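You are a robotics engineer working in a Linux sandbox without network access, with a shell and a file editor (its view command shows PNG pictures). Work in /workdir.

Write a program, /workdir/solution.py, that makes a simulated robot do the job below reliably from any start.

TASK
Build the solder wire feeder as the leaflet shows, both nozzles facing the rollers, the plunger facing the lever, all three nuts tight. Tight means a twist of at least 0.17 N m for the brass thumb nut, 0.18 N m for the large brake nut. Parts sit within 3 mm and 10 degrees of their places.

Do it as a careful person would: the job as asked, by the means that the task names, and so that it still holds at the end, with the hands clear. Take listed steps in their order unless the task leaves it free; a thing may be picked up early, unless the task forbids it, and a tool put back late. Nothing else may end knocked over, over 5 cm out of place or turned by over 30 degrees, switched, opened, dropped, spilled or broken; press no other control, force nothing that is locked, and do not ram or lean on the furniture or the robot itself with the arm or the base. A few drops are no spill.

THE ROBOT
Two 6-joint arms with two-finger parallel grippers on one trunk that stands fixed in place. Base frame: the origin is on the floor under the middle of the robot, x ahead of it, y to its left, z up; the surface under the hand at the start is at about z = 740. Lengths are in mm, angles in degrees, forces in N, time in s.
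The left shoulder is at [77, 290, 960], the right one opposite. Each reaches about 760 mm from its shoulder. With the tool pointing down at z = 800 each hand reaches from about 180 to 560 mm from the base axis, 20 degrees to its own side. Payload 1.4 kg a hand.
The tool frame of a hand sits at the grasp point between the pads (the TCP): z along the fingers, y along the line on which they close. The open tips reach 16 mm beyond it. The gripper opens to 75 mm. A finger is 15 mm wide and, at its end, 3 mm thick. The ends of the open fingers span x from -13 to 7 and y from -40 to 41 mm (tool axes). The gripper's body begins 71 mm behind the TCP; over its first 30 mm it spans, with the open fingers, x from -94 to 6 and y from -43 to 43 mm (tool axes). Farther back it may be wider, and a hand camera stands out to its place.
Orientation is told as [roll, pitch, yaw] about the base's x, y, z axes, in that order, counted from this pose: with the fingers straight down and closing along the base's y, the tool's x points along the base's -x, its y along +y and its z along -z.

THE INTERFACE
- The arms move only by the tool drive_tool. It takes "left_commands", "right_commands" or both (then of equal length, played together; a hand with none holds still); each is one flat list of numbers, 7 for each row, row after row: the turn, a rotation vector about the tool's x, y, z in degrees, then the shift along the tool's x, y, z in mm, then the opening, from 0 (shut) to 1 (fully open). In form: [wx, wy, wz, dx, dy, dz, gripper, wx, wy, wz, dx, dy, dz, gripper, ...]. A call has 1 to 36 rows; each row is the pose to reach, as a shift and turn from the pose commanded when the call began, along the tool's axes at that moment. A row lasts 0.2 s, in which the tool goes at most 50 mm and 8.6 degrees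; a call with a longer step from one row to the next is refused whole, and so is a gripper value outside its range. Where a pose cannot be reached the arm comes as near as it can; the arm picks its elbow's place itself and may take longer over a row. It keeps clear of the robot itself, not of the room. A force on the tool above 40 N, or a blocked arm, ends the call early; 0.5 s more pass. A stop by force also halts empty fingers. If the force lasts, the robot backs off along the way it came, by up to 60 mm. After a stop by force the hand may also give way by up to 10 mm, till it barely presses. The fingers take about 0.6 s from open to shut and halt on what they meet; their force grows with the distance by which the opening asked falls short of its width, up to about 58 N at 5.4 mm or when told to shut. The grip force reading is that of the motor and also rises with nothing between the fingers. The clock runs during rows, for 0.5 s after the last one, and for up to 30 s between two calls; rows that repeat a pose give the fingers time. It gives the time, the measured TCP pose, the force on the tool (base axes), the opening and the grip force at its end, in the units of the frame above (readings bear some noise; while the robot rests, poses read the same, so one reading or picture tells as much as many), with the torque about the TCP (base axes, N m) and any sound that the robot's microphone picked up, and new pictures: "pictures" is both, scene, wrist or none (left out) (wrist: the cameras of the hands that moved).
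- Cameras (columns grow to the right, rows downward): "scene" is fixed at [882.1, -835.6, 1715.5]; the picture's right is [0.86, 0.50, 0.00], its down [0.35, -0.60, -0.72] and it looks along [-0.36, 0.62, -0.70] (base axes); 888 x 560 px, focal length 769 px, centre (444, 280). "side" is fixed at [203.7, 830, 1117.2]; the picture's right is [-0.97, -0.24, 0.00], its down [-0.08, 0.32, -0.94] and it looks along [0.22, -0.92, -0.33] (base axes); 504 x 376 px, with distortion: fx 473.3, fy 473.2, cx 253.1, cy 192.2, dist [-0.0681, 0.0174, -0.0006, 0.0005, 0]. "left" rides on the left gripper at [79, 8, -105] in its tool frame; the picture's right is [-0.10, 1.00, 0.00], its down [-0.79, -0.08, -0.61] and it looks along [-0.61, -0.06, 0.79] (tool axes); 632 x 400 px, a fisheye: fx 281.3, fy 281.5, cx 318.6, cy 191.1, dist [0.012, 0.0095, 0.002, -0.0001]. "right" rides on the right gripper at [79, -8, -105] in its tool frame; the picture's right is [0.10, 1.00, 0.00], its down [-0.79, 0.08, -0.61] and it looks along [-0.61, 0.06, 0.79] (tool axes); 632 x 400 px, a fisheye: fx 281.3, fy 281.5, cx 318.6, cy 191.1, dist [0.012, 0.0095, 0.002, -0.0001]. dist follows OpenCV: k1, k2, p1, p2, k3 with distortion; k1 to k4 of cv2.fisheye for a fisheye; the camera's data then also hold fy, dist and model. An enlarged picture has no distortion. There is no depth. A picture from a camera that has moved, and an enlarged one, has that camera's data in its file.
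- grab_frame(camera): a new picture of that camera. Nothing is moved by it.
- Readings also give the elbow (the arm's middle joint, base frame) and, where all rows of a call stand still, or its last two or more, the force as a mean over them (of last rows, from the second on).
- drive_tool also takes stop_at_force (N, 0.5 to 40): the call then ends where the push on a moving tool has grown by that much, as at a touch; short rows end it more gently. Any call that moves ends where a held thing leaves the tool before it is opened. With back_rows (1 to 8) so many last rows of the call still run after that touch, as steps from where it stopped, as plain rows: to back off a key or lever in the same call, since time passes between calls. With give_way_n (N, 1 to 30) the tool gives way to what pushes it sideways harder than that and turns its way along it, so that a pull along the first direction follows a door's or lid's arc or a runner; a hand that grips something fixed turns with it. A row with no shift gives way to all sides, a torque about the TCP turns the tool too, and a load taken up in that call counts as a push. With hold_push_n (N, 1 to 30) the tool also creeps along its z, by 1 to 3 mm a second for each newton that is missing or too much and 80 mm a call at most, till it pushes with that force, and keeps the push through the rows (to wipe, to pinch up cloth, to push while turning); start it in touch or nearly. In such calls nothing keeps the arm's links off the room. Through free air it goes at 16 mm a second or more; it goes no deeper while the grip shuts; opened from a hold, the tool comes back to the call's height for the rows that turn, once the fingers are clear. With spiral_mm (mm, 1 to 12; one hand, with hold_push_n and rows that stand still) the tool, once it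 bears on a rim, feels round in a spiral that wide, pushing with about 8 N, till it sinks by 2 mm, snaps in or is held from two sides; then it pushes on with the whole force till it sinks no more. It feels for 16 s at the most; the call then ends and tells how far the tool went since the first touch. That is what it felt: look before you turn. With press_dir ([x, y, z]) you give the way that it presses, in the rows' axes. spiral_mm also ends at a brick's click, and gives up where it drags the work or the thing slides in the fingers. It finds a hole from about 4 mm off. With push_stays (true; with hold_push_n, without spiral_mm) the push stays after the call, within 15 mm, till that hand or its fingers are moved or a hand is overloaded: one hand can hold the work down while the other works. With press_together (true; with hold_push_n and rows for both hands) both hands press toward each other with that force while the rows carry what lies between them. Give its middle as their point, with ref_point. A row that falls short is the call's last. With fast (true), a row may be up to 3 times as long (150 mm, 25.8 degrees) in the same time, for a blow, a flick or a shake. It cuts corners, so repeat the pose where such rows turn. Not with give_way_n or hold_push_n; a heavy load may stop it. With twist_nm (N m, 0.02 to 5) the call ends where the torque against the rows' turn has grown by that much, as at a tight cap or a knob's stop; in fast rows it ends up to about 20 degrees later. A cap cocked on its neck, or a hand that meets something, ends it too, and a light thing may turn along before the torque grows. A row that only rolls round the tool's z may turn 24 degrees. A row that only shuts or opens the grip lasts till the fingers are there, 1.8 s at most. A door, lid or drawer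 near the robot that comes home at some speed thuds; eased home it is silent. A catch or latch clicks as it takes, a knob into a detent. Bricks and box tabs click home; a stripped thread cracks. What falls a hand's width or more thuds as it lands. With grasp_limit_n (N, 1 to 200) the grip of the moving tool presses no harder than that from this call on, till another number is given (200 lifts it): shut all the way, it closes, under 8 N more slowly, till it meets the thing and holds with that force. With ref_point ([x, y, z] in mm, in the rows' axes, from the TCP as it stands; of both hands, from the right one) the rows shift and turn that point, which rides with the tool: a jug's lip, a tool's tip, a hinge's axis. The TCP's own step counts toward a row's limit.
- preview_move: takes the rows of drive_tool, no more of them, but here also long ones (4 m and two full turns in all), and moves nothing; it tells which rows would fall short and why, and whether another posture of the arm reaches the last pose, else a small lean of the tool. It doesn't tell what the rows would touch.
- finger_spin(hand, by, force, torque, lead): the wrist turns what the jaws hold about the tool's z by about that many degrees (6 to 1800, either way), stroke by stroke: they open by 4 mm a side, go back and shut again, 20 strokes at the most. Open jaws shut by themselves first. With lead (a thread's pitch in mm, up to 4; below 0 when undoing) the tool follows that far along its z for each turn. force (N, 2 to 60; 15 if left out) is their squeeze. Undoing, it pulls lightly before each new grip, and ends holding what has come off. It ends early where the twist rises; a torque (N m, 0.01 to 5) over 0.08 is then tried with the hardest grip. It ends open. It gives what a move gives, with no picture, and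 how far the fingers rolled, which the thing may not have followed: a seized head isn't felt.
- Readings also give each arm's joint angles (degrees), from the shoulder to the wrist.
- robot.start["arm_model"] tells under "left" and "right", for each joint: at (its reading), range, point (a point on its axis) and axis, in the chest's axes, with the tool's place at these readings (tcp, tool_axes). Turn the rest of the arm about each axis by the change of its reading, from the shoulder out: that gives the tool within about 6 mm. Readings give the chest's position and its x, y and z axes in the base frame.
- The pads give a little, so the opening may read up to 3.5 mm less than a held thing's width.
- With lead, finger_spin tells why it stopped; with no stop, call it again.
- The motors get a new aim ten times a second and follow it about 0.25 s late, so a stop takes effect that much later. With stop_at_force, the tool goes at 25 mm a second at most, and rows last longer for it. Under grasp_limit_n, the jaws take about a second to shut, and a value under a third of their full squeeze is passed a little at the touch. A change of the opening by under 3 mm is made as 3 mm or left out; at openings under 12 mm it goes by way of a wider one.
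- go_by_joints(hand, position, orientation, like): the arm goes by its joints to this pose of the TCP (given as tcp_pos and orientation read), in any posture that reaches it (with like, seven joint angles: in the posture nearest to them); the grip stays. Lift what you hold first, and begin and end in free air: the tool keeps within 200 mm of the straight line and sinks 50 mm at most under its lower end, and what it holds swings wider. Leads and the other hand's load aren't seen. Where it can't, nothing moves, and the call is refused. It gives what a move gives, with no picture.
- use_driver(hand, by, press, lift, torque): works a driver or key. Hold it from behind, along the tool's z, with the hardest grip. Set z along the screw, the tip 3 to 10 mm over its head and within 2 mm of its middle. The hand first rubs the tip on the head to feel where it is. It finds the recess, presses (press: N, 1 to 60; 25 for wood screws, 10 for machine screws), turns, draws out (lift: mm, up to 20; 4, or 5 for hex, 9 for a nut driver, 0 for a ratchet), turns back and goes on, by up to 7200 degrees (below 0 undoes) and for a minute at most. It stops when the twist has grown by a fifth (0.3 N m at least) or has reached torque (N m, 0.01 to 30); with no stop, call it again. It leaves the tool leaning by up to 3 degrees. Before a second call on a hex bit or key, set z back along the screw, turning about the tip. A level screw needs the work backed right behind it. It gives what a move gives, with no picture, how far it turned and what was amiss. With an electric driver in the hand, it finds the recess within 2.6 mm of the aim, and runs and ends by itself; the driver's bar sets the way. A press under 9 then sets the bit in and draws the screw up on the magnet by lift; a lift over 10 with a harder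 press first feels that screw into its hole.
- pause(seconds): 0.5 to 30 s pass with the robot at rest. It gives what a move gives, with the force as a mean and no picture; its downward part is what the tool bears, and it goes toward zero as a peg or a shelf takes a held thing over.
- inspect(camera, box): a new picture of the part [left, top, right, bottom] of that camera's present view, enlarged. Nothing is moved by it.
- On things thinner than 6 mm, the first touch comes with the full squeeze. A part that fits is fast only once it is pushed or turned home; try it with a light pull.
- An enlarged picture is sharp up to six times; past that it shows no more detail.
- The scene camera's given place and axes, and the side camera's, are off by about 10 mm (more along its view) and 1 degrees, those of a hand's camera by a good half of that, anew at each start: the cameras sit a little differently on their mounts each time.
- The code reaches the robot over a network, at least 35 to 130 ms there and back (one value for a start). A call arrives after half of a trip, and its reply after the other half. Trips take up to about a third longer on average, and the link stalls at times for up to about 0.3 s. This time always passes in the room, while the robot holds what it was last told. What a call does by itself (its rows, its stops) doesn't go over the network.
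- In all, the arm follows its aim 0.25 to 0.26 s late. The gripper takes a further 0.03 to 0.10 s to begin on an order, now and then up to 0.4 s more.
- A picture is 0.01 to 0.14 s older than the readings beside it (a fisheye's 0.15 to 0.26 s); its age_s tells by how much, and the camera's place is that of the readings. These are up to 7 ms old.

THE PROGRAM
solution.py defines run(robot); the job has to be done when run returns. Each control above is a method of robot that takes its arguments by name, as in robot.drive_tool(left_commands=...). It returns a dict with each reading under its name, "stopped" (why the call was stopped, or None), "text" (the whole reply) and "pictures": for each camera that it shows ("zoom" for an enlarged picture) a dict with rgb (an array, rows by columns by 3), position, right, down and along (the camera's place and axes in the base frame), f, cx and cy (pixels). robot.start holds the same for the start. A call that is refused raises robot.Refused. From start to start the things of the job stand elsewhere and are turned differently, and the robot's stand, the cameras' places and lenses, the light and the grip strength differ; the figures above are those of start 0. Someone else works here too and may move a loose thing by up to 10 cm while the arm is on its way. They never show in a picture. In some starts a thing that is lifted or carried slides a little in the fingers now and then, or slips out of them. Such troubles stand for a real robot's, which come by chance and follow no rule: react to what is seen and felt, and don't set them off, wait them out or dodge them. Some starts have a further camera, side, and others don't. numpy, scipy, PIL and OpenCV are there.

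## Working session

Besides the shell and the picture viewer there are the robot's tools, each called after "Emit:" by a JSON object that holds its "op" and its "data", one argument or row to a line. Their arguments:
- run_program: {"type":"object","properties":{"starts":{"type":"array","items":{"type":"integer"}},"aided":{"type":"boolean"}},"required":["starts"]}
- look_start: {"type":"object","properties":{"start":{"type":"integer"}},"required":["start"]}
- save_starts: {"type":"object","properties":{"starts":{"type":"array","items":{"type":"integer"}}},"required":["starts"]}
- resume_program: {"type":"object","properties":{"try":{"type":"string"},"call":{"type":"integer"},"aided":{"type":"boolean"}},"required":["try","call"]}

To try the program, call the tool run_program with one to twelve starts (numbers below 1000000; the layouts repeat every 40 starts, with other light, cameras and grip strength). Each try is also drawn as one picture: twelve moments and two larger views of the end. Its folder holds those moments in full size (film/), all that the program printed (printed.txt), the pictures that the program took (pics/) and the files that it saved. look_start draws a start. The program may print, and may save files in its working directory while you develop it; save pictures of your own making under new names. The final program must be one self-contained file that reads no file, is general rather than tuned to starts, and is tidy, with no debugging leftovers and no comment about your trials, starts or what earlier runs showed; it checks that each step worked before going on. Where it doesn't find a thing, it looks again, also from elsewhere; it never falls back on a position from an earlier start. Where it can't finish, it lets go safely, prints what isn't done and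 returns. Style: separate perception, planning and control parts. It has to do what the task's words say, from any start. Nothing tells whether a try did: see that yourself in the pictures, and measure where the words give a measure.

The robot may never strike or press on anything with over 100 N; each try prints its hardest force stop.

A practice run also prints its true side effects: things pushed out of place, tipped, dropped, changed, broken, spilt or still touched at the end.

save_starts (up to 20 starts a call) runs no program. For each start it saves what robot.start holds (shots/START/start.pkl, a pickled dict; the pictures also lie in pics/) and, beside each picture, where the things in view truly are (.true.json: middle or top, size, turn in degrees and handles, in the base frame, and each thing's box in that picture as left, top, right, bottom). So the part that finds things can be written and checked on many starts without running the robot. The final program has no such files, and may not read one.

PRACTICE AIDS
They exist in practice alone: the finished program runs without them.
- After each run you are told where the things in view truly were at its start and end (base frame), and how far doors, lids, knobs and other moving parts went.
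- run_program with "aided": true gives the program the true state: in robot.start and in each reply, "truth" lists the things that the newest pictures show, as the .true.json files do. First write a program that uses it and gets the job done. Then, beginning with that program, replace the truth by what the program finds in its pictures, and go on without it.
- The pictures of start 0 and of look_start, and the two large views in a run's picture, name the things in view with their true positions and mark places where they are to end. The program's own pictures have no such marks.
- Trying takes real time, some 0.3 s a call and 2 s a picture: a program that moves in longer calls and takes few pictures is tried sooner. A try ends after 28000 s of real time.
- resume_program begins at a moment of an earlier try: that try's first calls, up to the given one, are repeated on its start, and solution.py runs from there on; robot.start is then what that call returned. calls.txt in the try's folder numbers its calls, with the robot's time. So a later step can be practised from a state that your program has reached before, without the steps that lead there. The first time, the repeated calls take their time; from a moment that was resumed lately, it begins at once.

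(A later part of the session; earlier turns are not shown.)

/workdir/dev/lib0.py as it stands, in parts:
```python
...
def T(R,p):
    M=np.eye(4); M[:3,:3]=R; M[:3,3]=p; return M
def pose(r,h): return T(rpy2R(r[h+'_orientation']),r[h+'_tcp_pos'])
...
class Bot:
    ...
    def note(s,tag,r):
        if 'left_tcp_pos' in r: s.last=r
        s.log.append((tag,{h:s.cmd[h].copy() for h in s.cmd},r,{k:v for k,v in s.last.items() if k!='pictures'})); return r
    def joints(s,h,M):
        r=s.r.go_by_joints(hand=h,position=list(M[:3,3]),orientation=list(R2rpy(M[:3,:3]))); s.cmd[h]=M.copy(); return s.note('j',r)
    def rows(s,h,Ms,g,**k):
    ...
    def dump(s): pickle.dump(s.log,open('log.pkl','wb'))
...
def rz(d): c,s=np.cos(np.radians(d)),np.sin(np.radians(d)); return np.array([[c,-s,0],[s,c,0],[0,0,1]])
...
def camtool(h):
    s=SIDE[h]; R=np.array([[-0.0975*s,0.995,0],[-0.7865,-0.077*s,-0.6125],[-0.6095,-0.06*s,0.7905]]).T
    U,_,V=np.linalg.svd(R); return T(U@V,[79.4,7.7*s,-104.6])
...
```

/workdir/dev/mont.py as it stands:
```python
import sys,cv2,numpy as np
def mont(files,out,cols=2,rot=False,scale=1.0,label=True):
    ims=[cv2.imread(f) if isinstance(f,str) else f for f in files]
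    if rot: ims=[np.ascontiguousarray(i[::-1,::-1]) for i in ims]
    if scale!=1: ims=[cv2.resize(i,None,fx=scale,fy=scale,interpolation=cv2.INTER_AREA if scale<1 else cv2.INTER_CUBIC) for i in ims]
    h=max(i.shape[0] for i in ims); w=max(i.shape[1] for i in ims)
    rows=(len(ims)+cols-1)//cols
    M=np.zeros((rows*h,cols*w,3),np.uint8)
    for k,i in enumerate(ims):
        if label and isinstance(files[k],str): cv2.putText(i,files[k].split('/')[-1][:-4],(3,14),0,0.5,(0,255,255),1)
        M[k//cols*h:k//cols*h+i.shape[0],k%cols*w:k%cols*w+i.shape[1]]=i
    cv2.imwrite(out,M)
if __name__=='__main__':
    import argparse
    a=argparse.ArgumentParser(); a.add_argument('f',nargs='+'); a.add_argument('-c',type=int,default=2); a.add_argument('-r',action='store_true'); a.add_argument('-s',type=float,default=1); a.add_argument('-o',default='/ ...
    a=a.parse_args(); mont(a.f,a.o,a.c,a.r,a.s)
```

View /workdir/dev/m.png

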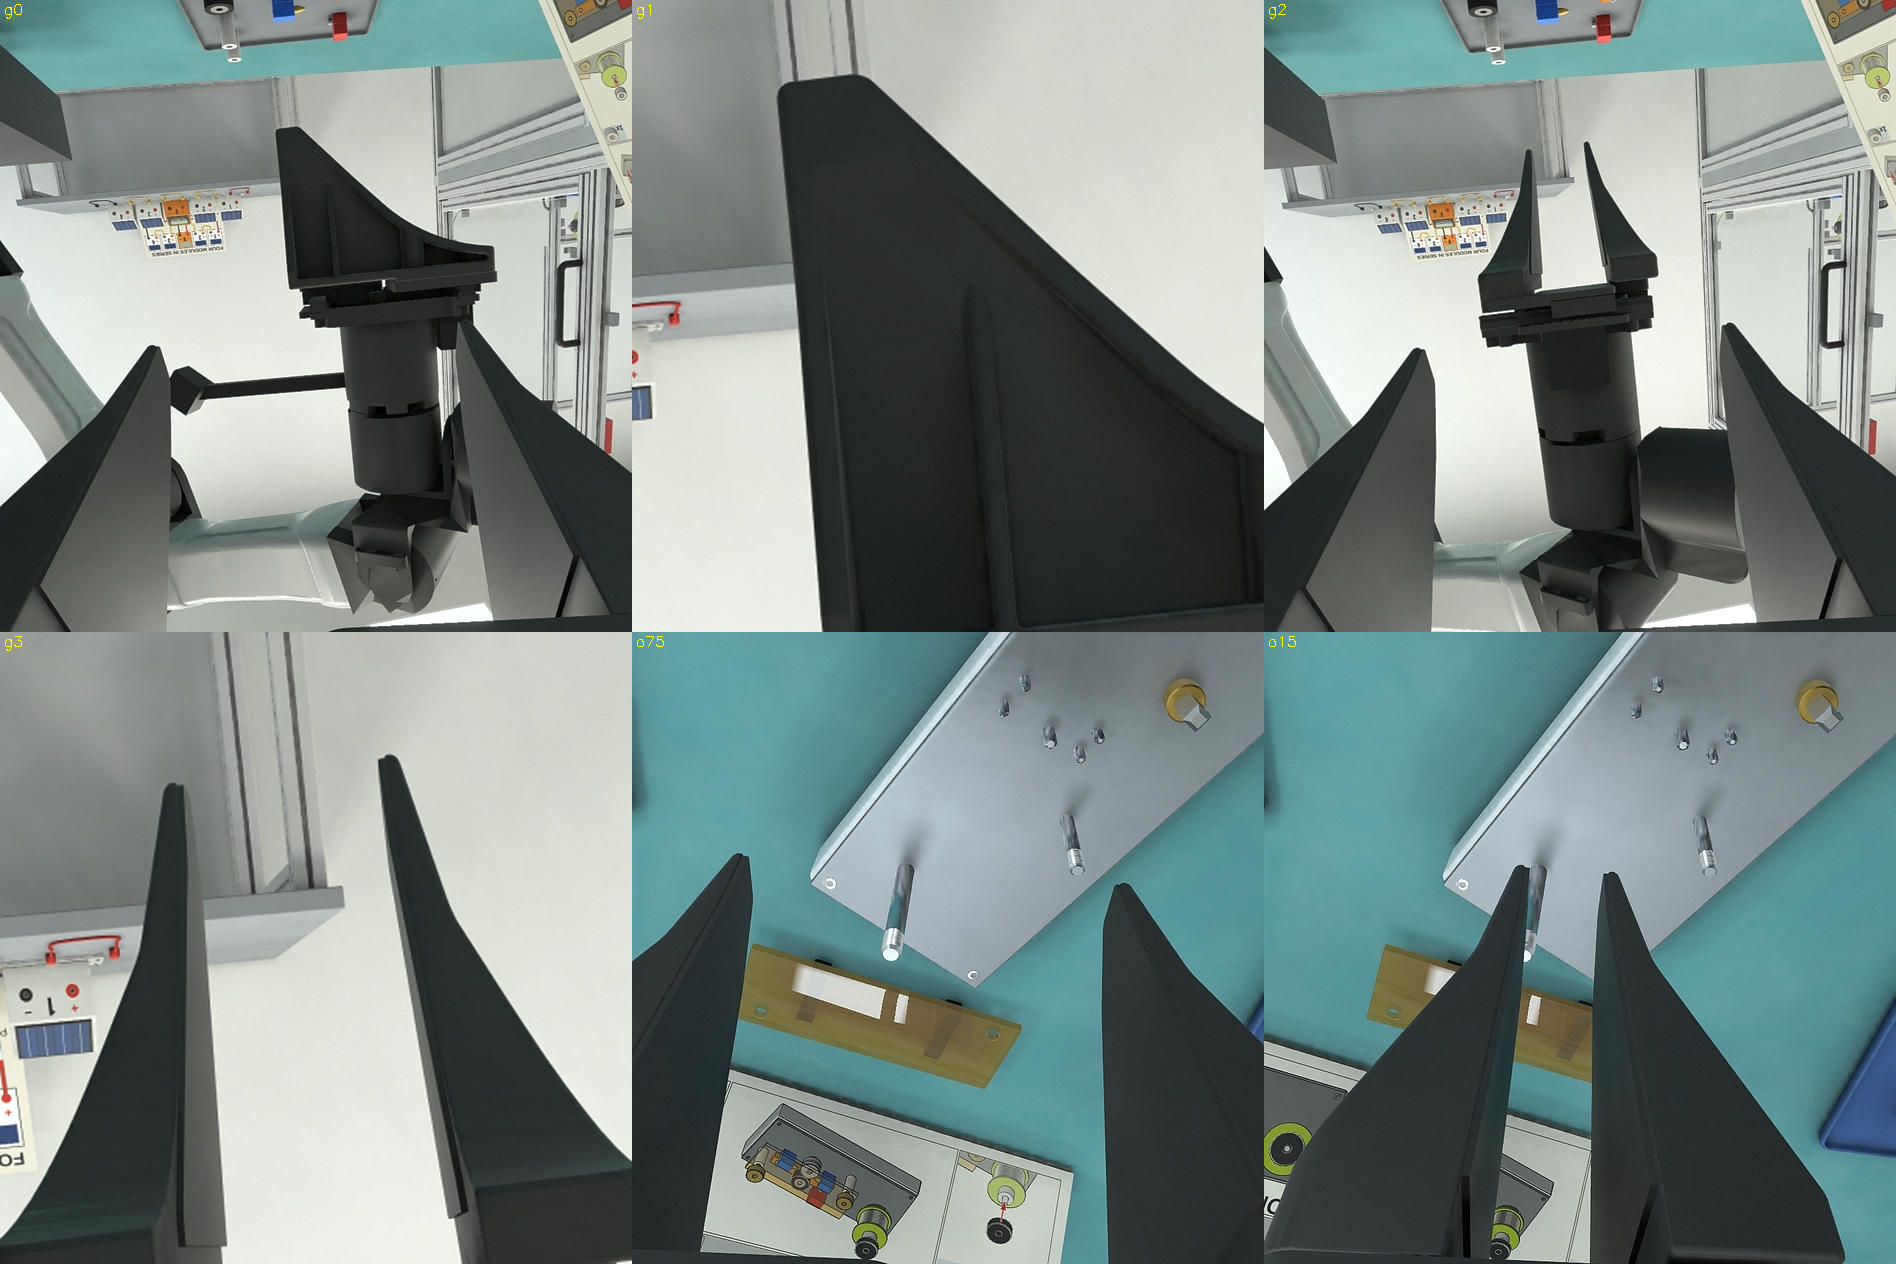

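View /workdir/dev/m2.png

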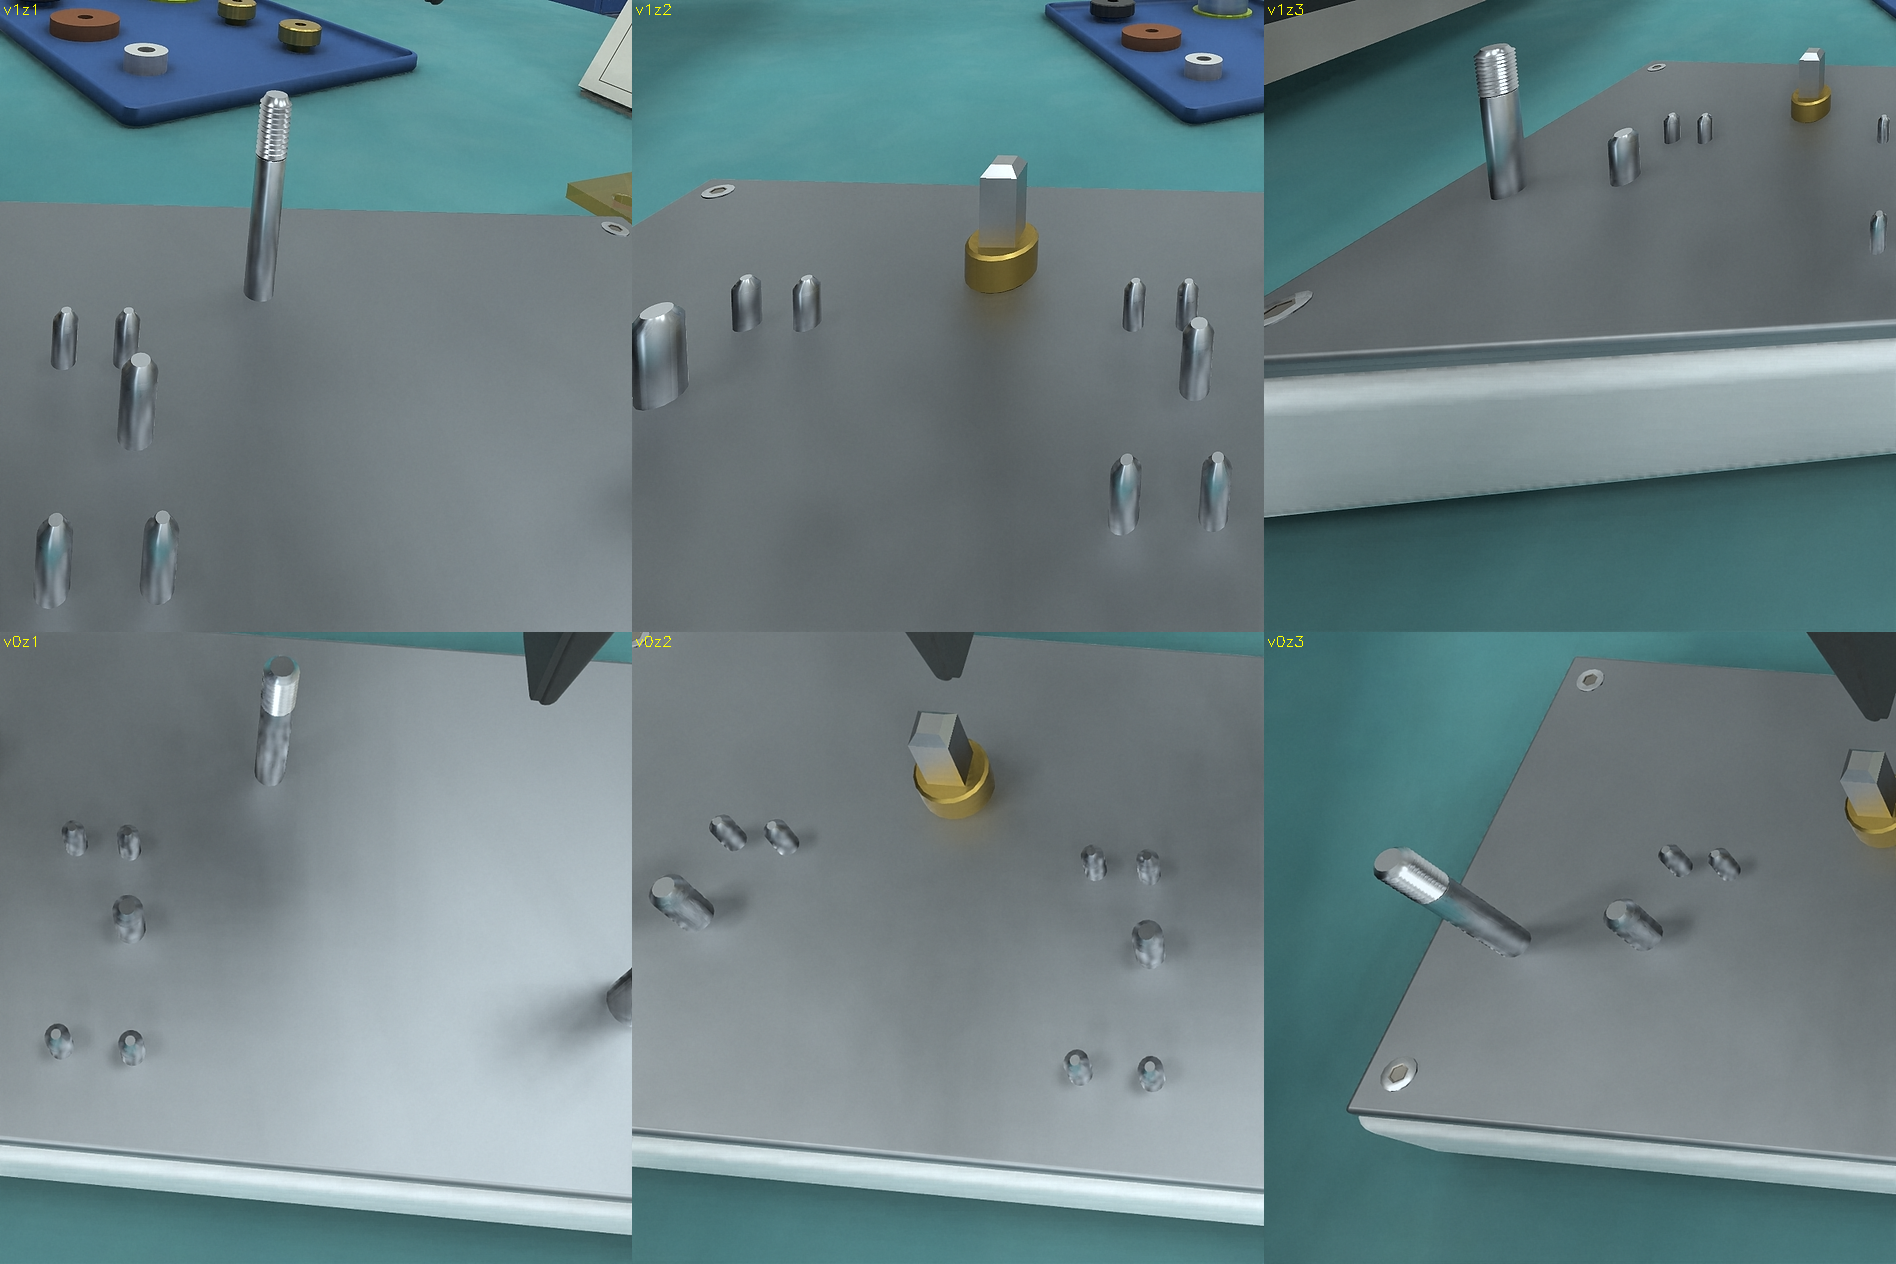

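```bash
cd /workdir; cat > dev/a2.py <<'E'
import sys; sys.path.insert(0,'dev')
from lib0 import *
from scipy.optimize import least_squares
np.set_printoptions(suppress=True,linewidth=200,precision=2)
L=pickle.load(open('runs/010_start0/log.pkl','rb'))
pics={t:r['pictures']['zoom'] for t,c,r,l in L if 'zoom' in r.get('pictures',{})}
pics['c0']=dict(position=np.array([ 882.1, -835.6, 1715.5]), right= [0.8634, 0.5045, 0.], down=[ 0.3512, -0.601 , -0.7179], along=[-0.3622,  0.6199, -0.6961], f=3446.4, cx=529.1, cy=313.6)
O={'v1z1':dict(sA=(277,95),gAi=(67,310),gAo=(128,310),lA=(141,359),si=(56,520),so=(163,517),smm=(616,229)),
'v1z2':dict(sh=(375,160),gBo=(117,278),gBi=(177,278),lB=(25,311),gAi=(503,281),gAo=(557,281),lA=(567,324),si=(495,459),so=(586,457),spm=(86,191)),
'v1z3':dict(sB=(230,48),spm=(393,67),spp=(20,308),lB=(361,132)),
'v0z1':dict(sA=(282,35),si=(56,402),so=(130,409),lA=(128,272)),
'v0z2':dict(sh=(302,91),lB=(31,256),si=(443,428),so=(518,435),lA=(516,298),gBo=(86,188),gBi=(141,192)),
'v0z3':dict(sB=(126,229),spm=(326,47),spp=(134,442),cpm=(310,25),cpp=(84,476)),
'c0':dict(sB=(230,37),spm=(342,38),spp=(169,124),smm=(703,356),smp=(523,461),sA=(501,176),big=(526,274),sh=(395,119),lB=(276,115),lA=(398,232),gBo=(308,113),gBi=(323,126),gAi=(410,206),gAo=(425,220),si=(342,249),so=(361,265),cpm=(346,26),cmm=(726,360),cmp=(520,479),cpp=(148,123))}
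names=sorted({n for o in O.values() for n in o}); V=['v0','v1','c0']
H=T(rz(158),[373,-12,770])
def cam(p):
    U,_,W=np.linalg.svd(np.c_[p['right'],p['down'],p['along']]); return T(U@W,p['position'])
C0={v:np.linalg.inv(cam(pics[v+'z1' if v!='c0' else v]))@H for v in V}
def res(x):
    X=dict(zip(names,x[18:].reshape(-1,3))); r=[]
    for k,o in O.items():
        i=V.index(k[:2]); M=C0[k[:2]]@T(Rot.from_rotvec(x[6*i:6*i+3]).as_matrix(),x[6*i+3:6*i+6]); p=pics[k]
        for n,u in o.items():
            u=np.array(u) if k=='c0' else 631-np.array(u); c=M@np.r_[X[n],1]
            r+=list(p['f']*c[:2]/c[2]+[p['cx']-.5,p['cy']-.5]-u)
    S=np.array([X[n] for n in('spp','spm','smp','smm')])
    r+=list(10*S[:,2])+list(10*S.mean(0))+[10*(S[0,1]-S[2,1]),10*(S[0,0]-S[2,0]-236)]+list(x[:18]*.01)
    return np.array(r)
r=least_squares(res,np.zeros(18+3*len(names)),loss='soft_l1'); print(r.fun.std())
for n,X in zip(names,r.x[18:].reshape(-1,3)): print(n,X)
print(r.x[:18].reshape(3,6)*[57,57,57,1,1,1])
# finger outline from side view
p=pics['g1']; st=[l for t,c,r_,l in L if t=='g1'][0]
M=np.linalg.inv(pose(st,'right'))@cam(p)
for k,pts in(('g1',[(146,90),(155,81),(228,75),(240,84),(400,235),(630,420),(190,630)]),('g0',[(277,129),(298,127),(385,213),(430,235),(490,246),(495,278),(289,288),(302,322),(478,305),(170,378),(190,366),(208,385),(186,414),(342,330),(436,325),(355,490),(485,345)])):
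    p=pics[k]
    for u in pts:
        d=M[:3,:3]@[(u[0]-p['cx'])/p['f'],(u[1]-p['cy'])/p['f'],1]; print(k,u,(M[:3,3]+d*(38-M[1,3])/d[1])[::2],(M[:3,3]+d*(0-M[1,3])/d[1])[::2])
p=pics['g3']; st=[l for t,c,r_,l in L if t=='g3'][0]; M=np.linalg.inv(pose(st,'right'))@cam(p); print(M[:3,3])
for u in [(165,160),(183,153),(141,315),(80,470),(5,600),(184,610),(380,128),(398,125),(456,288),(550,440),(632,545),(468,580)]:
    d=M[:3,:3]@[(u[0]-p['cx'])/p['f'],(u[1]-p['cy'])/p['f'],1]; print(u,(M[:3,3]+d*(0-M[0,3])/d[0]))
E
python3 dev/a2.py
```

```text
0.4594789472894863
big [-35.37 -22.39  -6.36]
cmm [-128.64  -45.82    6.54]
cmp [-109.87   38.08  -21.88]
cpm [131.22 -54.96  -6.52]
cpp [123.01  50.66  -0.5 ]
gAi [11.25 -0.07  8.39]
gAo [1.13 0.04 8.57]
gBi [70.25 -0.08  8.4 ]
gBo [80.42  0.07  8.43]
lA [-1.09 14.26 10.99]
lB [82.08 15.58 13.87]
sA [-24.25 -17.74  40.17]
sB [106.75  20.27  40.37]
sh [ 40.32 -14.36  25.18]
si [ 7.93 35.53  7.92]
smm [-117.32  -44.25   -0.  ]
smp [-119.15   44.39    0.  ]
so [-4.27 35.52  7.99]
spm [119.62 -44.54   0.  ]
spp [116.85  44.39  -0.  ]
[[ -1.58  -0.77   0.1    6.69 -12.     9.48]
 [ -2.91   0.72   1.06   3.12  -5.14  18.39]
 [  0.79  -0.9    0.23  36.39  -7.62  16.95]]
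g1 (146, 90) [9.86 9.3 ] [13.29 14.49]
g1 (155, 81) [ 8.58 10.27] [11.85 15.59]
g1 (228, 75) [-0.97 10.21] [ 1.08 15.52]
g1 (240, 84) [-2.44  9.02] [-0.57 14.18]
g1 (400, 235) [-22.05 -10.9 ] [-22.67  -8.27]
g1 (630, 420) [-51.6  -36.63] [-55.97 -37.26]
g1 (190, 630) [ 10.46 -60.13] [ 13.97 -63.75]
g0 (277, 129) [9.11 9.94] [12.44 15.21]
g0 (298, 127) [-1.13  9.99] [ 0.91 15.28]
g0 (385, 213) [-41.35 -32.81] [-44.42 -32.96]
g0 (430, 235) [-63.57 -45.16] [-69.47 -46.87]
g0 (490, 246) [-93.67 -52.82] [-103.38  -55.5 ]
g0 (495, 278) [-96.46 -69.06] [-106.52  -73.81]
g0 (289, 288) [ 10.22 -66.48] [ 13.69 -70.91]
g0 (302, 322) [  4.91 -84.9 ] [  7.71 -91.66]
g0 (478, 305) [-87.92 -82.4 ] [-96.9  -88.85]
g0 (170, 378) [  80.78 -111.03] [  93.21 -121.11]
g0 (190, 366) [  68.61 -104.95] [  79.5  -114.25]
g0 (208, 385) [  60.1  -116.46] [  69.91 -127.23]
g0 (186, 414) [  74.93 -132.66] [  86.62 -145.48]
g0 (342, 330) [-16.12 -90.7 ] [-15.98 -98.2 ]
g0 (436, 325) [-65.99 -91.48] [-72.19 -99.07]
g0 (355, 490) [ -17.77 -185.87] [ -17.85 -205.45]
g0 (485, 345) [ -91.81 -104.11] [-101.29 -113.31]
[-340.19  -10.14  -36.31]
(165, 160) [ 0.   20.51  5.26]
(183, 153) [ 0.   17.7   5.97]
(141, 315) [  0.    26.84 -16.22]
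(80, 470) [  0.    39.21 -38.06]
(5, 600) [  0.    53.8  -56.76]
(184, 610) [  0.    25.49 -60.94]
(380, 128) [  0.   -12.1    6.63]
(398, 125) [  0.   -14.82   6.79]
(456, 288) [  0.   -21.62 -16.84]
(550, 440) [  0.   -34.42 -40.37]
(632, 545) [  0.   -46.24 -57.42]
(468, 580) [  0.   -20.03 -60.43]
```

```bash
cd /workdir; mkdir -p src; cat > src/a_geometry.py <<'E'
import itertools
from dataclasses import dataclass, field

import cv2
import numpy as np
from scipy.optimize import least_squares
from scipy.spatial import ConvexHull
from scipy.spatial.transform import Rotation

# =============================================================================
# Geometry: poses are 4x4 matrices, lengths in mm, angles in degrees
# =============================================================================

inv = np.linalg.inv
norm = np.linalg.norm


def shift(x=0.0, y=0.0, z=0.0):
    pose = np.eye(4)
    pose[:3, 3] = x, y, z
    return pose


def _turn(i, j, angle):
    pose = np.eye(4)
    c, s = np.cos(np.radians(angle)), np.sin(np.radians(angle))
    pose[i, i], pose[i, j], pose[j, i], pose[j, j] = c, -s, s, c
    return pose


def rot_x(angle):
    return _turn(1, 2, angle)


def rot_y(angle):
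    return _turn(2, 0, angle)


def rot_z(angle):
    return _turn(0, 1, angle)


def make_pose(axes, origin):
    pose = shift(*origin)
    u, _, v = np.linalg.svd(np.asarray(axes, float)[:3, :3])
    pose[:3, :3] = u @ v
    return pose


def from_twist(twist):
    """Pose from a shift and a rotation vector."""
    pose = shift(*twist[:3])
    pose[:3, :3] = Rotation.from_rotvec(twist[3:], degrees=True).as_matrix()
    return pose


def to_twist(pose):
    return np.r_[pose[:3, 3], Rotation.from_matrix(pose[:3, :3]).as_rotvec(degrees=True)]


def apply(pose, points):
    return np.asarray(points, float) @ pose[:3, :3].T + pose[:3, 3]


def yaw_of(pose):
    return np.degrees(np.arctan2(pose[1, 0] - pose[0, 1], pose[0, 0] + pose[1, 1]))


def tilt_of(pose):
    return np.degrees(np.arccos(np.clip(pose[2, 2], -1, 1)))


def wrap(angle, period=360.0):
    return (angle + period / 2) % period - period / 2


class Solid:
    """A convex body, with sample points along its edges."""

    def __init__(self, points, crease=35.0, weight=1.0):
        hull = ConvexHull(np.asarray(points, float))
        self.points = hull.points[hull.vertices]
        self.planes = hull.equations[np.unique(hull.equations.round(4), axis=0, return_index=True)[1]]
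        self.centre = (self.points.min(0) + self.points.max(0)) / 2
        self.radius = norm(self.points - self.centre, axis=1).max()
        face, corner = np.nonzero(hull.neighbors > np.arange(len(hull.neighbors))[:, None])
        first, second = hull.equations[face, :3], hull.equations[hull.neighbors[face, corner], :3]
        bend = (first * second).sum(1)
        start = hull.points[hull.simplices[face, (corner + 1) % 3]]
        span = hull.points[hull.simplices[face, (corner + 2) % 3]] - start
        length = norm(span, axis=1)
        count = np.where(bend < 0.99999, np.ceil(length / 0.8), 0).astype(int) * (weight > 0)
        edge = np.repeat(np.arange(len(count)), count)
        along = (np.arange(len(edge)) - (np.cumsum(count) - count)[edge] + 0.5) / count[edge]
        self.samples = np.c_[start[edge] + along[:, None] * span[edge], span[edge] / count[edge, None],
                             first[edge], second[edge], bend[edge] < np.cos(np.radians(crease)),
                             np.full(len(edge), weight)]

    def distance(self, points):
        """Lower bound of each point's distance, negative inside."""
        return (points @ self.planes[:, :3].T + self.planes[:, 3]).max(1)

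    def hides(self, eye, points, margin):
        """Which points the body, grown by margin, hides from the eye."""
        rays = points - eye
        nearest = np.clip(rays @ (self.centre - eye) / (rays * rays).sum(1), 0, 1)
        hidden = norm(eye + nearest[:, None] * rays - self.centre, axis=1) < self.radius + abs(margin)
        height = self.planes[:, :3] @ eye + self.planes[:, 3] - margin
        rate = rays[hidden] @ self.planes[:, :3].T + 1e-12
        crossing = -height / rate
        enter = np.where(rate < 0, crossing, 0).max(1)
        hidden[hidden] = enter < np.where(rate > 0, np.minimum(crossing, 1), 1).min(1)
        return hidden


class Mark:
    """A closed line on a surface, such as the rim of a hole."""

    def __init__(self, corners, normal=(0, 0, 1), weight=1.0):
        rows = []
        for a, b in zip(np.array(corners, float), np.roll(corners, -1, axis=0)):
            count = int(np.ceil(norm(b - a) / 0.8))
            rows += [np.r_[a + (b - a) * (k + 0.5) / count, (b - a) / count, normal, normal, 1, weight]
                     for k in range(count)]
        self.samples = np.array(rows)


def circle(radius, z, x=0.0, y=0.0, sides=None):
    sides = sides or 4 * int(np.ceil(3.5 * np.sqrt(radius)))
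    angle = np.arange(sides) * 2 * np.pi / sides
    radius = radius * (1 + (np.pi / sides) ** 2 / 3)
    return np.c_[x + radius * np.cos(angle), y + radius * np.sin(angle), np.full(sides, z)]


def turned(profile, x=0.0, y=0.0):
    """Points of a body of revolution from (radius, z) pairs."""
    sides = len(circle(max(r for r, _ in profile), 0))
    return np.vstack([circle(r, z, x, y, sides) for r, z in profile])


def block(xs, ys, zs, rounding=0.0):
    """Points of a box, its edges rounded."""
    corners = np.array(list(itertools.product(*[(a + rounding, b - rounding) for a, b in (xs, ys, zs)])))
    if not rounding:
        return corners
    ball = np.vstack([circle(np.cos(a), np.sin(a), sides=16) for a in np.radians(np.arange(-90, 91, 22.5))])
    return (corners[:, None] + rounding * ball.round(6)).reshape(-1, 3)


class Shape:
    """A rigid thing made of solids and marks."""

    def __init__(self, *pieces):
        self.solids = [p for p in pieces if isinstance(p, Solid)]
        self.samples = np.vstack([p.samples for p in pieces])
        self.piece = np.repeat(np.arange(len(pieces)), [len(p.samples) for p in pieces])
        self.points = np.vstack([s.points for s in self.solids])

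    def hides(self, eye, points, margin):
        return np.any([s.hides(eye, points, margin) for s in self.solids], axis=0)

    def distance(self, points):
        return np.min([s.distance(points) for s in self.solids], axis=0)

    def facing(self, eye):
        """Indices of the samples on outlines and on creases turned toward the eye."""
        sight = eye - self.samples[:, :3]
        sight /= norm(sight, axis=1)[:, None]
        first, second = (sight * self.samples[:, 6:9]).sum(1), (sight * self.samples[:, 9:12]).sum(1)
        crease = (self.samples[:, 12] > 0) & (np.minimum(first, second) > 0.12)
        return np.flatnonzero((first * second < 0) | crease)
E
cat > src/c_edges.py <<'E'
# =============================================================================
# Perception: fitting the edges of known shapes to pictures
# =============================================================================

class Picture:
    """An undistorted picture; poses given to it are in the camera's frame."""

    def __init__(self, data):
        self.rgb = np.asarray(data["rgb"])
        self.smooth = cv2.GaussianBlur(self.rgb.astype(np.float32), (0, 0), 0.7)
        self.f = data["f"]
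        self.centre = np.array([data["cx"], data["cy"]]) - 0.5
        self.size = np.array(self.rgb.shape[1::-1])

    def project(self, points):
        return self.f * points[..., :2] / np.maximum(points[..., 2:], 1.0) + self.centre

    def rays(self, pixels):
        flat = (np.asarray(pixels, float) - self.centre) / self.f
        return np.concatenate([flat, np.ones_like(flat[..., :1])], axis=-1)

    def shows(self, pixels, border=3):
        return ((pixels > border) & (pixels < self.size - 1 - border)).all(-1)

    def colours(self, pixels):
        return cv2.remap(self.smooth, pixels.astype(np.float32), None, cv2.INTER_LINEAR,
                         borderMode=cv2.BORDER_REPLICATE)


class Outline:
    """The edge samples of a shape that one picture shows, a few pixels apart."""

    STEP = 0.5

    def __init__(self, picture, shape, pose, blockers=(), spacing=4.0):
        self.picture = picture
        eye = inv(pose)[:3, 3]
        index = shape.facing(eye)
        pixels = picture.project(apply(pose, shape.samples[index, :3]))
        ahead = picture.project(apply(pose, shape.samples[index, :3] + shape.samples[index, 3:6])) - pixels
        length = norm(ahead, axis=1) * picture.shows(pixels)
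        keep = np.flatnonzero(np.diff(np.cumsum(length) // spacing, prepend=0) > 0)
        keep = keep[~shape.hides(eye, shape.samples[index[keep], :3], -0.06)]
        for other, other_pose, margin in blockers:
            into = inv(other_pose) @ pose
            keep = keep[~other.hides(apply(into, eye), apply(into, shape.samples[index[keep], :3]), margin)]
        self.index = index[keep]
        self.points = shape.samples[self.index, :3]
        self.weight = shape.samples[self.index, 13]
        self.pixels = pixels[keep]
        self.along = ahead[keep] / length[keep, None]
        self.normal = self.along[:, ::-1] * (1, -1)

    def __len__(self):
        return len(self.index)

    def contrast(self, reach):
        """Offsets along the normals, and how clear an edge of the right direction lies at each."""
        offsets = np.arange(-np.ceil(reach) - 1.5, np.ceil(reach) + 1.6, self.STEP)
        line = self.pixels[:, None] + offsets[:, None] * self.normal[:, None]
        before, middle, after = (self.picture.colours(line + k * self.along[:, None]) for k in (-1.5, 0, 1.5))
        mean = (before + middle + after) / 3
        across = norm(mean[:, 2:] - mean[:, :-2], axis=2)
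        lengthwise = norm(after - before, axis=2)[:, 1:-1] / 3
        return offsets[1:-1], np.maximum(across - lengthwise, 0)

    def match(self, spread):
        """Find the likeliest edge near each sample, given its spread in pixels."""
        offsets, contrast = self.contrast(min(2.5 * spread.max(), 60))
        low, mid, high = contrast[:, :-2], contrast[:, 1:-1], contrast[:, 2:]
        offsets = offsets[1:-1]
        wide = cv2.dilate(contrast, np.ones((1, 11), np.uint8))[:, 1:-1]
        peak = (mid > low) & (mid >= high) & (mid > 2.0) & (mid > 0.45 * wide)
        peak &= np.abs(offsets) <= 2.5 * spread[:, None]
        score = peak * mid / (mid + 15) * np.exp(-0.5 * (offsets / spread[:, None]) ** 2)
        best = score.argmax(1)
        low, mid, high, found = (a[np.arange(len(best)), best] for a in (low, mid, high, peak))
        fraction = 0.5 * (low - high) / np.minimum(low - 2 * mid + high, -1e-6)
        self.edge = self.pixels + (found * (offsets[best] + self.STEP * fraction))[:, None] * self.normal
        self.trust = found * mid ** 2 / (mid ** 2 + 30)

    def misfit(self, pose):
        return ((self.edge - self.picture.project(apply(pose, self.points))) * self.normal).sum(1)

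    def slopes(self, pose):
        """Pixels that each sample moves along its normal for a twist in the shape's frame."""
        p = apply(pose, self.points)
        pull = np.c_[self.normal, -(self.normal * p[:, :2]).sum(1) / p[:, 2]] * self.picture.f / p[:, 2:]
        pull = pull @ pose[:3, :3]
        return np.c_[pull, np.radians(np.cross(self.points, pull))]


@dataclass
class Fit:
    pose: np.ndarray
    support: float = 0.0
    count: int = 0
    covariance: np.ndarray = field(default_factory=lambda: np.eye(6) * 1e4)


def fit_edges(pictures, shape, guess, doubt, blockers=(), start=None, search=None, rounds=7):
    """Refine a pose. doubt is the guess's spread and search that of the start, as twists or covariances."""
    doubt, search = (np.diag(np.square(d)) if np.ndim(d) == 1 else d
                     for d in (doubt, doubt if search is None else search))
    pose, stiffness = guess if start is None else start, inv(doubt)
    for narrowing in np.r_[0.6 ** np.arange(rounds - 2), 0, 0]:
        outlines = [o for o in (Outline(p, shape, pose, blockers) for p in pictures) if len(o) > 3]
        if not outlines:
            return Fit(pose)
        spreads = []
        for outline in outlines:
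            slopes = outline.slopes(pose)
            spreads.append(np.hypot(narrowing * np.sqrt((slopes @ search * slopes).sum(1)), 1.2))
            outline.match(spreads[-1])
        spread = np.concatenate(spreads)
        trust = np.concatenate([o.trust for o in outlines])
        worth = np.concatenate([o.weight for o in outlines])
        for width in (1.0, 0.6, 0.4, 0.35, 0.35):
            misfit = np.concatenate([o.misfit(pose) for o in outlines])
            slopes = np.vstack([o.slopes(pose) for o in outlines])
            weight = trust * worth / (1 + (misfit / (width * spread)) ** 2) ** 1.5 / (0.5 + 0.4 * spread) ** 2
            information = slopes.T @ (slopes * weight[:, None]) + stiffness
            pull = slopes.T @ (weight * misfit) - stiffness @ to_twist(inv(guess) @ pose)
            pose = pose @ from_twist(np.linalg.solve(information, pull))
    agrees = (np.abs(misfit) < 1.0) & (trust > 0.2)
    return Fit(pose, float(worth @ agrees / worth.sum()), int(agrees.sum()), inv(information))
E
cat > dev/common.py <<'E'
import sys,glob,pickle,os,time
sys.path.insert(0,'/workdir/dev')
for _f in sorted(glob.glob('/workdir/src/*.py')): exec(compile(open(_f).read(),_f,'exec'))
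from mont import mont
from plot import panel,grid
np.set_printoptions(suppress=True,linewidth=200,precision=2)
def campose(p): return make_pose(np.c_[p['right'],p['down'],p['along']],p['position'])
def draw(pic,items,scale=1,blockers=()):
    im=cv2.resize(np.ascontiguousarray(pic.rgb[:,:,::-1]),None,fx=scale,fy=scale,interpolation=cv2.INTER_CUBIC)
    for shape,pose in items:
        o=Outline(pic,shape,pose,blockers)
        if not len(o): continue
        o.match(np.full(len(o),1.2)); m=o.misfit(pose)
        for u,e,t in zip(o.pixels,m,o.trust):
            cv2.circle(im,tuple(np.round(((u+.5)*scale-.5)*8).astype(int).tolist()),6,(0,255,0) if abs(e)<1 and t>.2 else (0,0,255),-1,cv2.LINE_AA,3)
    return im
E
python3 - <<'E'
import re
s=open('/workdir/dev/a2.py').read()
s=s[:s.index('# finger outline')]
s=s.replace("[10*(S[0,1]-S[2,1]),10*(S[0,0]-S[2,0]-236)]","list(10*(abs(S[:,0])-117))+[10*(S[0,1]-S[2,1]),10*(S[1,1]-S[3,1]),X['big'][2]-64,X['cmm'][2],X['cmp'][2]]").replace("np.zeros(18+3*len(names))","np.r_[np.zeros(18),np.ravel([[117 if n in('spp','spm') else -117 if n in ('smp','smm') else 0,0,0] for n in names])]")
s+="pickle.dump({v:C0[v]@T(Rot.from_rotvec(r.x[6*i:6*i+3]).as_matrix(),r.x[6*i+3:6*i+6]) for i,v in enumerate(V)},open('dev/v01.pkl','wb'))\n"
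open('/workdir/dev/a2.py','w').write(s)
E
python3 dev/a2.py
```

```text
0.5136187147401372
big [-91.22  21.86  64.  ]
cmm [-123.68  -49.15   -0.  ]
cmp [-123.3    49.68   -0.  ]
cpm [127.36 -52.71  -5.44]
cpp [122.59  49.88   0.17]
gAi [11.13 -0.24  8.51]
gAo [ 1.06 -0.1   8.72]
gBi [69.61 -0.35  8.41]
gBo [79.68 -0.24  8.41]
lA [-1.04 14.01 11.38]
lB [81.63 14.85 13.93]
sA [-24.13 -18.47  39.84]
sB [106.63  18.49  39.98]
sh [ 39.98 -14.9   24.81]
si [ 8.05 35.16  8.66]
smm [-117.    -43.21    0.  ]
smp [-117.     43.21   -0.  ]
so [-4.09 35.22  8.8 ]
spm [117.02 -43.21  -0.  ]
spp [116.98  43.2    0.  ]
[[  -3.33   -1.21    0.43    6.73  -11.79   10.26]
 [2338.77 -263.97 -851.15    3.23   -4.58   18.61]
 [ 202.24  282.4   -81.39   30.35   -3.36   23.72]]
```

```bash
cd /workdir; cat > src/b_models.py <<'E'
# =============================================================================
# Models: the feeder as the leaflet shows it, and the gripper
# =============================================================================

def pin(x, y, radius, height, tip, taper):
    return Solid(turned([(radius, 0), (radius, height - taper), (tip, height)], x, y))


def square(half, z, x=0.0, y=0.0):
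    return np.array([(x + a * half, y + b * half, z) for a, b in ((1, 1), (-1, 1), (-1, -1), (1, -1))])


# The housing's frame lies in the middle of its deck, x pointing away from the spool stud.
HOUSING = Shape(
    Solid(block((-125, 125), (-52, 52), (-30, -2.5), 3.0), weight=0.3),
    Solid(block((-123, 123), (-50, 50), (-2.5, 0), 0.5), weight=0.6),
    pin(-90, 22, 4, 64, 2.8, 1.5),
    pin(-24, -18, 3, 40, 2, 1.5),
    pin(106, 18, 3, 40, 2, 1.5),
    pin(-1, 14, 2.5, 11.5, 1.4, 2),
    pin(81, 14, 3, 14, 1.8, 2),
    *[pin(x, y, 2, 8.5, 0.9, 2) for x, y in ((1, 0), (11, 0), (69, 0), (79, 0), (-4, 35), (8, 35))],
    Solid(turned([(6.5, 0), (6.5, 7.5), (6, 8)], 40, -14), crease=50),
    Solid(np.vstack([square(h, z, 40, -14) for h, z in ((3.5, 8), (3.5, 23), (2.3, 25))]), crease=20),
    *[Mark(circle(3, 0.2, x, y)) for x in (-117, 117) for y in (-43, 43)],
)


def finger(side):
    """One finger in the tool's frame, with its pad at y = 0."""
    def slab(*levels):
        return Solid([(x, side * y, z) for z, back, thick in levels for x in (6.5, back) for y in (0, thick)])
    return Shape(slab((12, -4, 2.7), (-11, -25, 6)), slab((-11, -25, 6), (-34, -50, 16), (-52, -72, 26)),
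                 slab((-45, -70, 22), (-52, -94, 28), (-95, -94, 28)))


FINGERS = {side: finger(side) for side in (1, -1)}
PALM = Shape(Solid(block((-94, 6), (-45, 45), (-200, -66))))


def gripper_blockers(tool, opening, margin):
    return [(FINGERS[side], tool @ shift(0, side * opening / 2), margin) for side in FINGERS] + [(PALM, tool, margin)]
E
cat >> dev/common.py <<'E'
import lib0
def loadlog(d):
    L=pickle.load(open(f'/workdir/runs/{d}/log.pkl','rb'))
    return {t:(r['pictures']['zoom'],l,c) for t,c,r,l in L if 'zoom' in r.get('pictures',{})}
def bundle(views,shape,gauge=None,prior=0.5,show=True):
    """views: (pics,pose,blockers[,doubt]); solves per-piece shift and extents."""
    n=shape.piece.max()+1; A=[];b=[];w=[]
    lo=np.array([shape.samples[shape.piece==k,:3].min(0) if (shape.piece==k).any() else np.zeros(3) for k in range(n)]); hi=np.array([shape.samples[shape.piece==k,:3].max(0) if (shape.piece==k).any() else np.zeros(3) for k in range(n)])
    N=7*n+6*len(views); pcs=[]; S=np.full(N,1e-4); S[:7*n]=1/prior**2
    for i,v in enumerate(views):
        pics,pose,bl=v[:3]
        if len(v)>3: S[7*n+6*i:7*n+6*i+6]=1/np.square(v[3])
        for p in pics:
            o=Outline(p,shape,pose,bl,2.5)
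            if len(o)<4: continue
            sp=np.full(len(o),max(1.2,0.45*p.f/np.median(apply(pose,o.points)[:,2]))); o.match(sp); J=o.slopes(pose); k=shape.piece[o.index]
            rel=(o.points-(lo+hi)[k]/2)/np.maximum((hi-lo)[k]/2,1e-3); M=np.zeros((len(o),N)); M[:,7*n+6*i:7*n+6*i+6]=J
            rnd=(abs((hi-lo)[k,0]-(hi-lo)[k,1])<.1); top=(rel[:,2]>.999)&rnd
            rad=(J[:,:2]*rel[:,:2]).sum(1)
            cols=np.c_[J[:,0],J[:,1],np.where(rnd,rad*~top,J[:,0]*rel[:,0]),np.where(rnd,top*rad/np.maximum(norm(rel[:,:2],axis=1),.1),J[:,1]*rel[:,1]),J[:,2]*(1-rel[:,2])/2,J[:,2]*(1+rel[:,2])/2,0*rad]
            for c in range(7): M[np.arange(len(o)),7*k+c]=cols[:,c]
            A.append(M); b.append(o.misfit(pose)); w.append(o.trust); pcs.append(k)
    A=np.vstack(A); b=np.concatenate(b); w=np.concatenate(w); pcs=np.concatenate(pcs); x=np.zeros(N)
    for k,c in (gauge or []): S[7*k+c]=1e6
    for s in (3,2,1.5,1,.7,.6,.6,.6):
        W=w/(1+((b-A@x)/s)**2)**1.5; x=np.linalg.solve(A.T@(A*W[:,None])+np.diag(S),A.T@(W*b))
    r=b-A@x
    if show:
        print('piece centre | half | z | dx dy d(r|hx) d(rtop|hy) dz0 dz1 | n inl')
        for k in range(n):
            if (pcs==k).any(): print(k,((lo+hi)/2)[k,:2],((hi-lo)/2)[k,:2],lo[k,2].round(2),hi[k,2].round(2),'|',x[7*k:7*k+6],(pcs==k).sum(),np.mean(((abs(r)<1)&(w>.2))[pcs==k]).round(2))
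    return x[7*n:].reshape(-1,6)
E
cat > dev/a3.py <<'E'
from common import *
D=loadlog('010_start0'); H=shift(373,-12,770)@rot_z(158)
try: PO=pickle.load(open('dev/hp.pkl','rb'))
except: PO={}
views=[];ims=[]; rng=np.random.default_rng(0)
for k in range(5):
    h='right' if k<3 else 'left'
    pics=[Picture(D[f'v{k}{s}'][0]) for s in('w','z0','z1','z2','z3')]
    C=campose(D[f'v{k}w'][0]); g=inv(C)@H; bl=gripper_blockers(inv(lib0.camtool(h)),75,8)
    t=time.time()
    if k not in PO:
        fs=[fit_edges(pics[:1],HOUSING,g,[30,30,30,5,5,5],bl,start=g@from_twist(rng.normal(size=6)*[9,9,9,2,2,2]),search=[5,5,5,1.5,1.5,1.5]) for i in range(25)]
        print(sorted([f.count for f in fs])); PO[k]=max(fs,key=lambda f:f.count).pose
    f=fit_edges(pics,HOUSING,g,[30,30,30,5,5,5],bl,start=PO[k],search=[.5,.5,.5,.2,.2,.2]); PO[k]=f.pose
    print(k,f.support,f.count,to_twist(inv(g)@f.pose),time.time()-t); views.append((pics,f.pose,bl))
pickle.dump(PO,open('dev/hp.pkl','wb'))
bundle(views,HOUSING,[(k,c) for k in (15,18) for c in(0,)]+[(1,0),(1,1),(1,5),(7,1),(10,1)],prior=1)
mont([draw(views[k][0][j],[(HOUSING,views[k][1])],blockers=views[k][2]) for k,j in((1,3),(1,4),(2,0),(3,0),(4,1),(0,4))],'dev/m.png',3,rot=True)
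E
python3 dev/a3.py
```

```text
[44, 49, 52, 52, 59, 65, 68, 71, 75, 85, 85, 86, 106, 113, 158, 208, 217, 231, 242, 248, 250, 282, 292, 421, 467]
0 0.5870427304727535 2127 [  6.66 -11.21  11.05  -3.45  -0.94   0.48] 3.2525746822357178
[13, 21, 35, 36, 48, 48, 53, 54, 59, 59, 59, 65, 68, 69, 77, 78, 107, 110, 117, 121, 138, 183, 277, 370, 389]
1 0.3679106448813254 1337 [ 6.45 -7.48 14.47 -6.83  0.37  1.55] 4.092006683349609
[28, 28, 31, 34, 39, 47, 47, 57, 61, 66, 124, 129, 142, 150, 179, 295, 333, 346, 348, 371, 377, 377, 451, 452, 461]
2 0.521569331597612 1499 [ 4.72 -7.63 14.44 -2.04 -0.03  0.36] 4.361844301223755
[174, 217, 224, 230, 253, 289, 290, 292, 295, 300, 336, 358, 363, 394, 543, 655, 660, 661, 663, 663, 664, 664, 664, 665, 665]
3 0.6491866181701911 2400 [ 5.64  4.59  2.04  2.07 -1.19  0.16] 5.212545871734619
[78, 81, 84, 88, 90, 104, 125, 127, 130, 137, 149, 151, 155, 164, 185, 187, 285, 293, 316, 528, 532, 532, 534, 536, 539]
4 0.6412063025047426 1976 [ 2.13  4.16  5.46  1.92 -0.28 -0.35] 5.736947536468506
piece centre | half | z | dx dy d(r|hx) d(rtop|hy) dz0 dz1 | n inl
0 [0. 0.] [125.04  52.04] -30.0 -2.5 | [ 0.28 -0.01 -0.16  0.2  -0.99 -3.01] 1936 0.89
1 [0. 0.] [123.01  50.01] -2.5 0.0 | [-0.    0.    0.53  0.23 -1.   -0.  ] 6431 0.92
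2 [-90.  22.] [4.02 4.02] 0.0 64.0 | [-0.43  0.08  0.01  0.09 -1.19 -0.44] 1997 0.41
3 [-24. -18.] [3.01 3.01] 0.0 40.0 | [ 0.1  -0.08 -0.09 -0.01  0.43  0.52] 1219 0.68
4 [106.  18.] [3.01 3.01] 0.0 40.0 | [ 0.83  0.11 -0.06 -0.    0.32  0.57] 677 0.7
5 [-1. 14.] [2.51 2.51] 0.0 11.5 | [ 0.33  0.41 -0.01  0.07  0.41  0.75] 803 0.51
6 [81. 14.] [3.01 3.01] 0.0 14.0 | [ 0.69  0.58  0.02 -0.04  0.32  0.41] 680 0.67
7 [1. 0.] [2.02 2.02] 0.0 8.5 | [ 0.28 -0.   -0.02 -0.16  0.3   0.95] 591 0.52
8 [11.  0.] [2.02 2.02] 0.0 8.5 | [ 0.3  -0.02 -0.01 -0.12  0.3   0.52] 641 0.53
9 [69.  0.] [2.02 2.02] 0.0 8.5 | [ 0.63  0.   -0.01 -0.07  0.26  0.62] 526 0.57
10 [79.  0.] [2.02 2.02] 0.0 8.5 | [ 0.66 -0.    0.02 -0.12  0.33 -0.2 ] 460 0.56
11 [-4. 35.] [2.02 2.02] 0.0 8.5 | [ 0.22  0.17  0.01 -0.11  0.34  1.03] 556 0.57
12 [ 8. 35.] [2.02 2.02] 0.0 8.5 | [ 0.31  0.18 -0.01 -0.14  0.32  0.93] 619 0.57
13 [ 40. -14.] [6.52 6.52] 0.0 8.0 | [ 0.43 -0.5   0.25  0.    0.4  -0.08] 782 0.54
14 [ 40. -14.] [3.5 3.5] 8.0 25.0 | [ 0.47 -0.58  0.06 -0.28  0.42  0.38] 1433 0.76
15 [-117.  -43.] [2.97 2.97] 0.2 0.2 | [ 0.   -0.2  -0.06  0.    0.15  0.15] 219 0.48
16 [-117.   43.] [2.97 2.97] 0.2 0.2 | [ 0.16  0.22 -0.03  0.    0.42  0.42] 80 0.55
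17 [117. -43.] [2.97 2.97] 0.2 0.2 | [-0.09 -0.28 -0.09  0.    0.52  0.52] 150 0.77
18 [117.  43.] [2.97 2.97] 0.2 0.2 | [ 0.    0.29 -0.06  0.    0.39  0.39] 110 0.62
```

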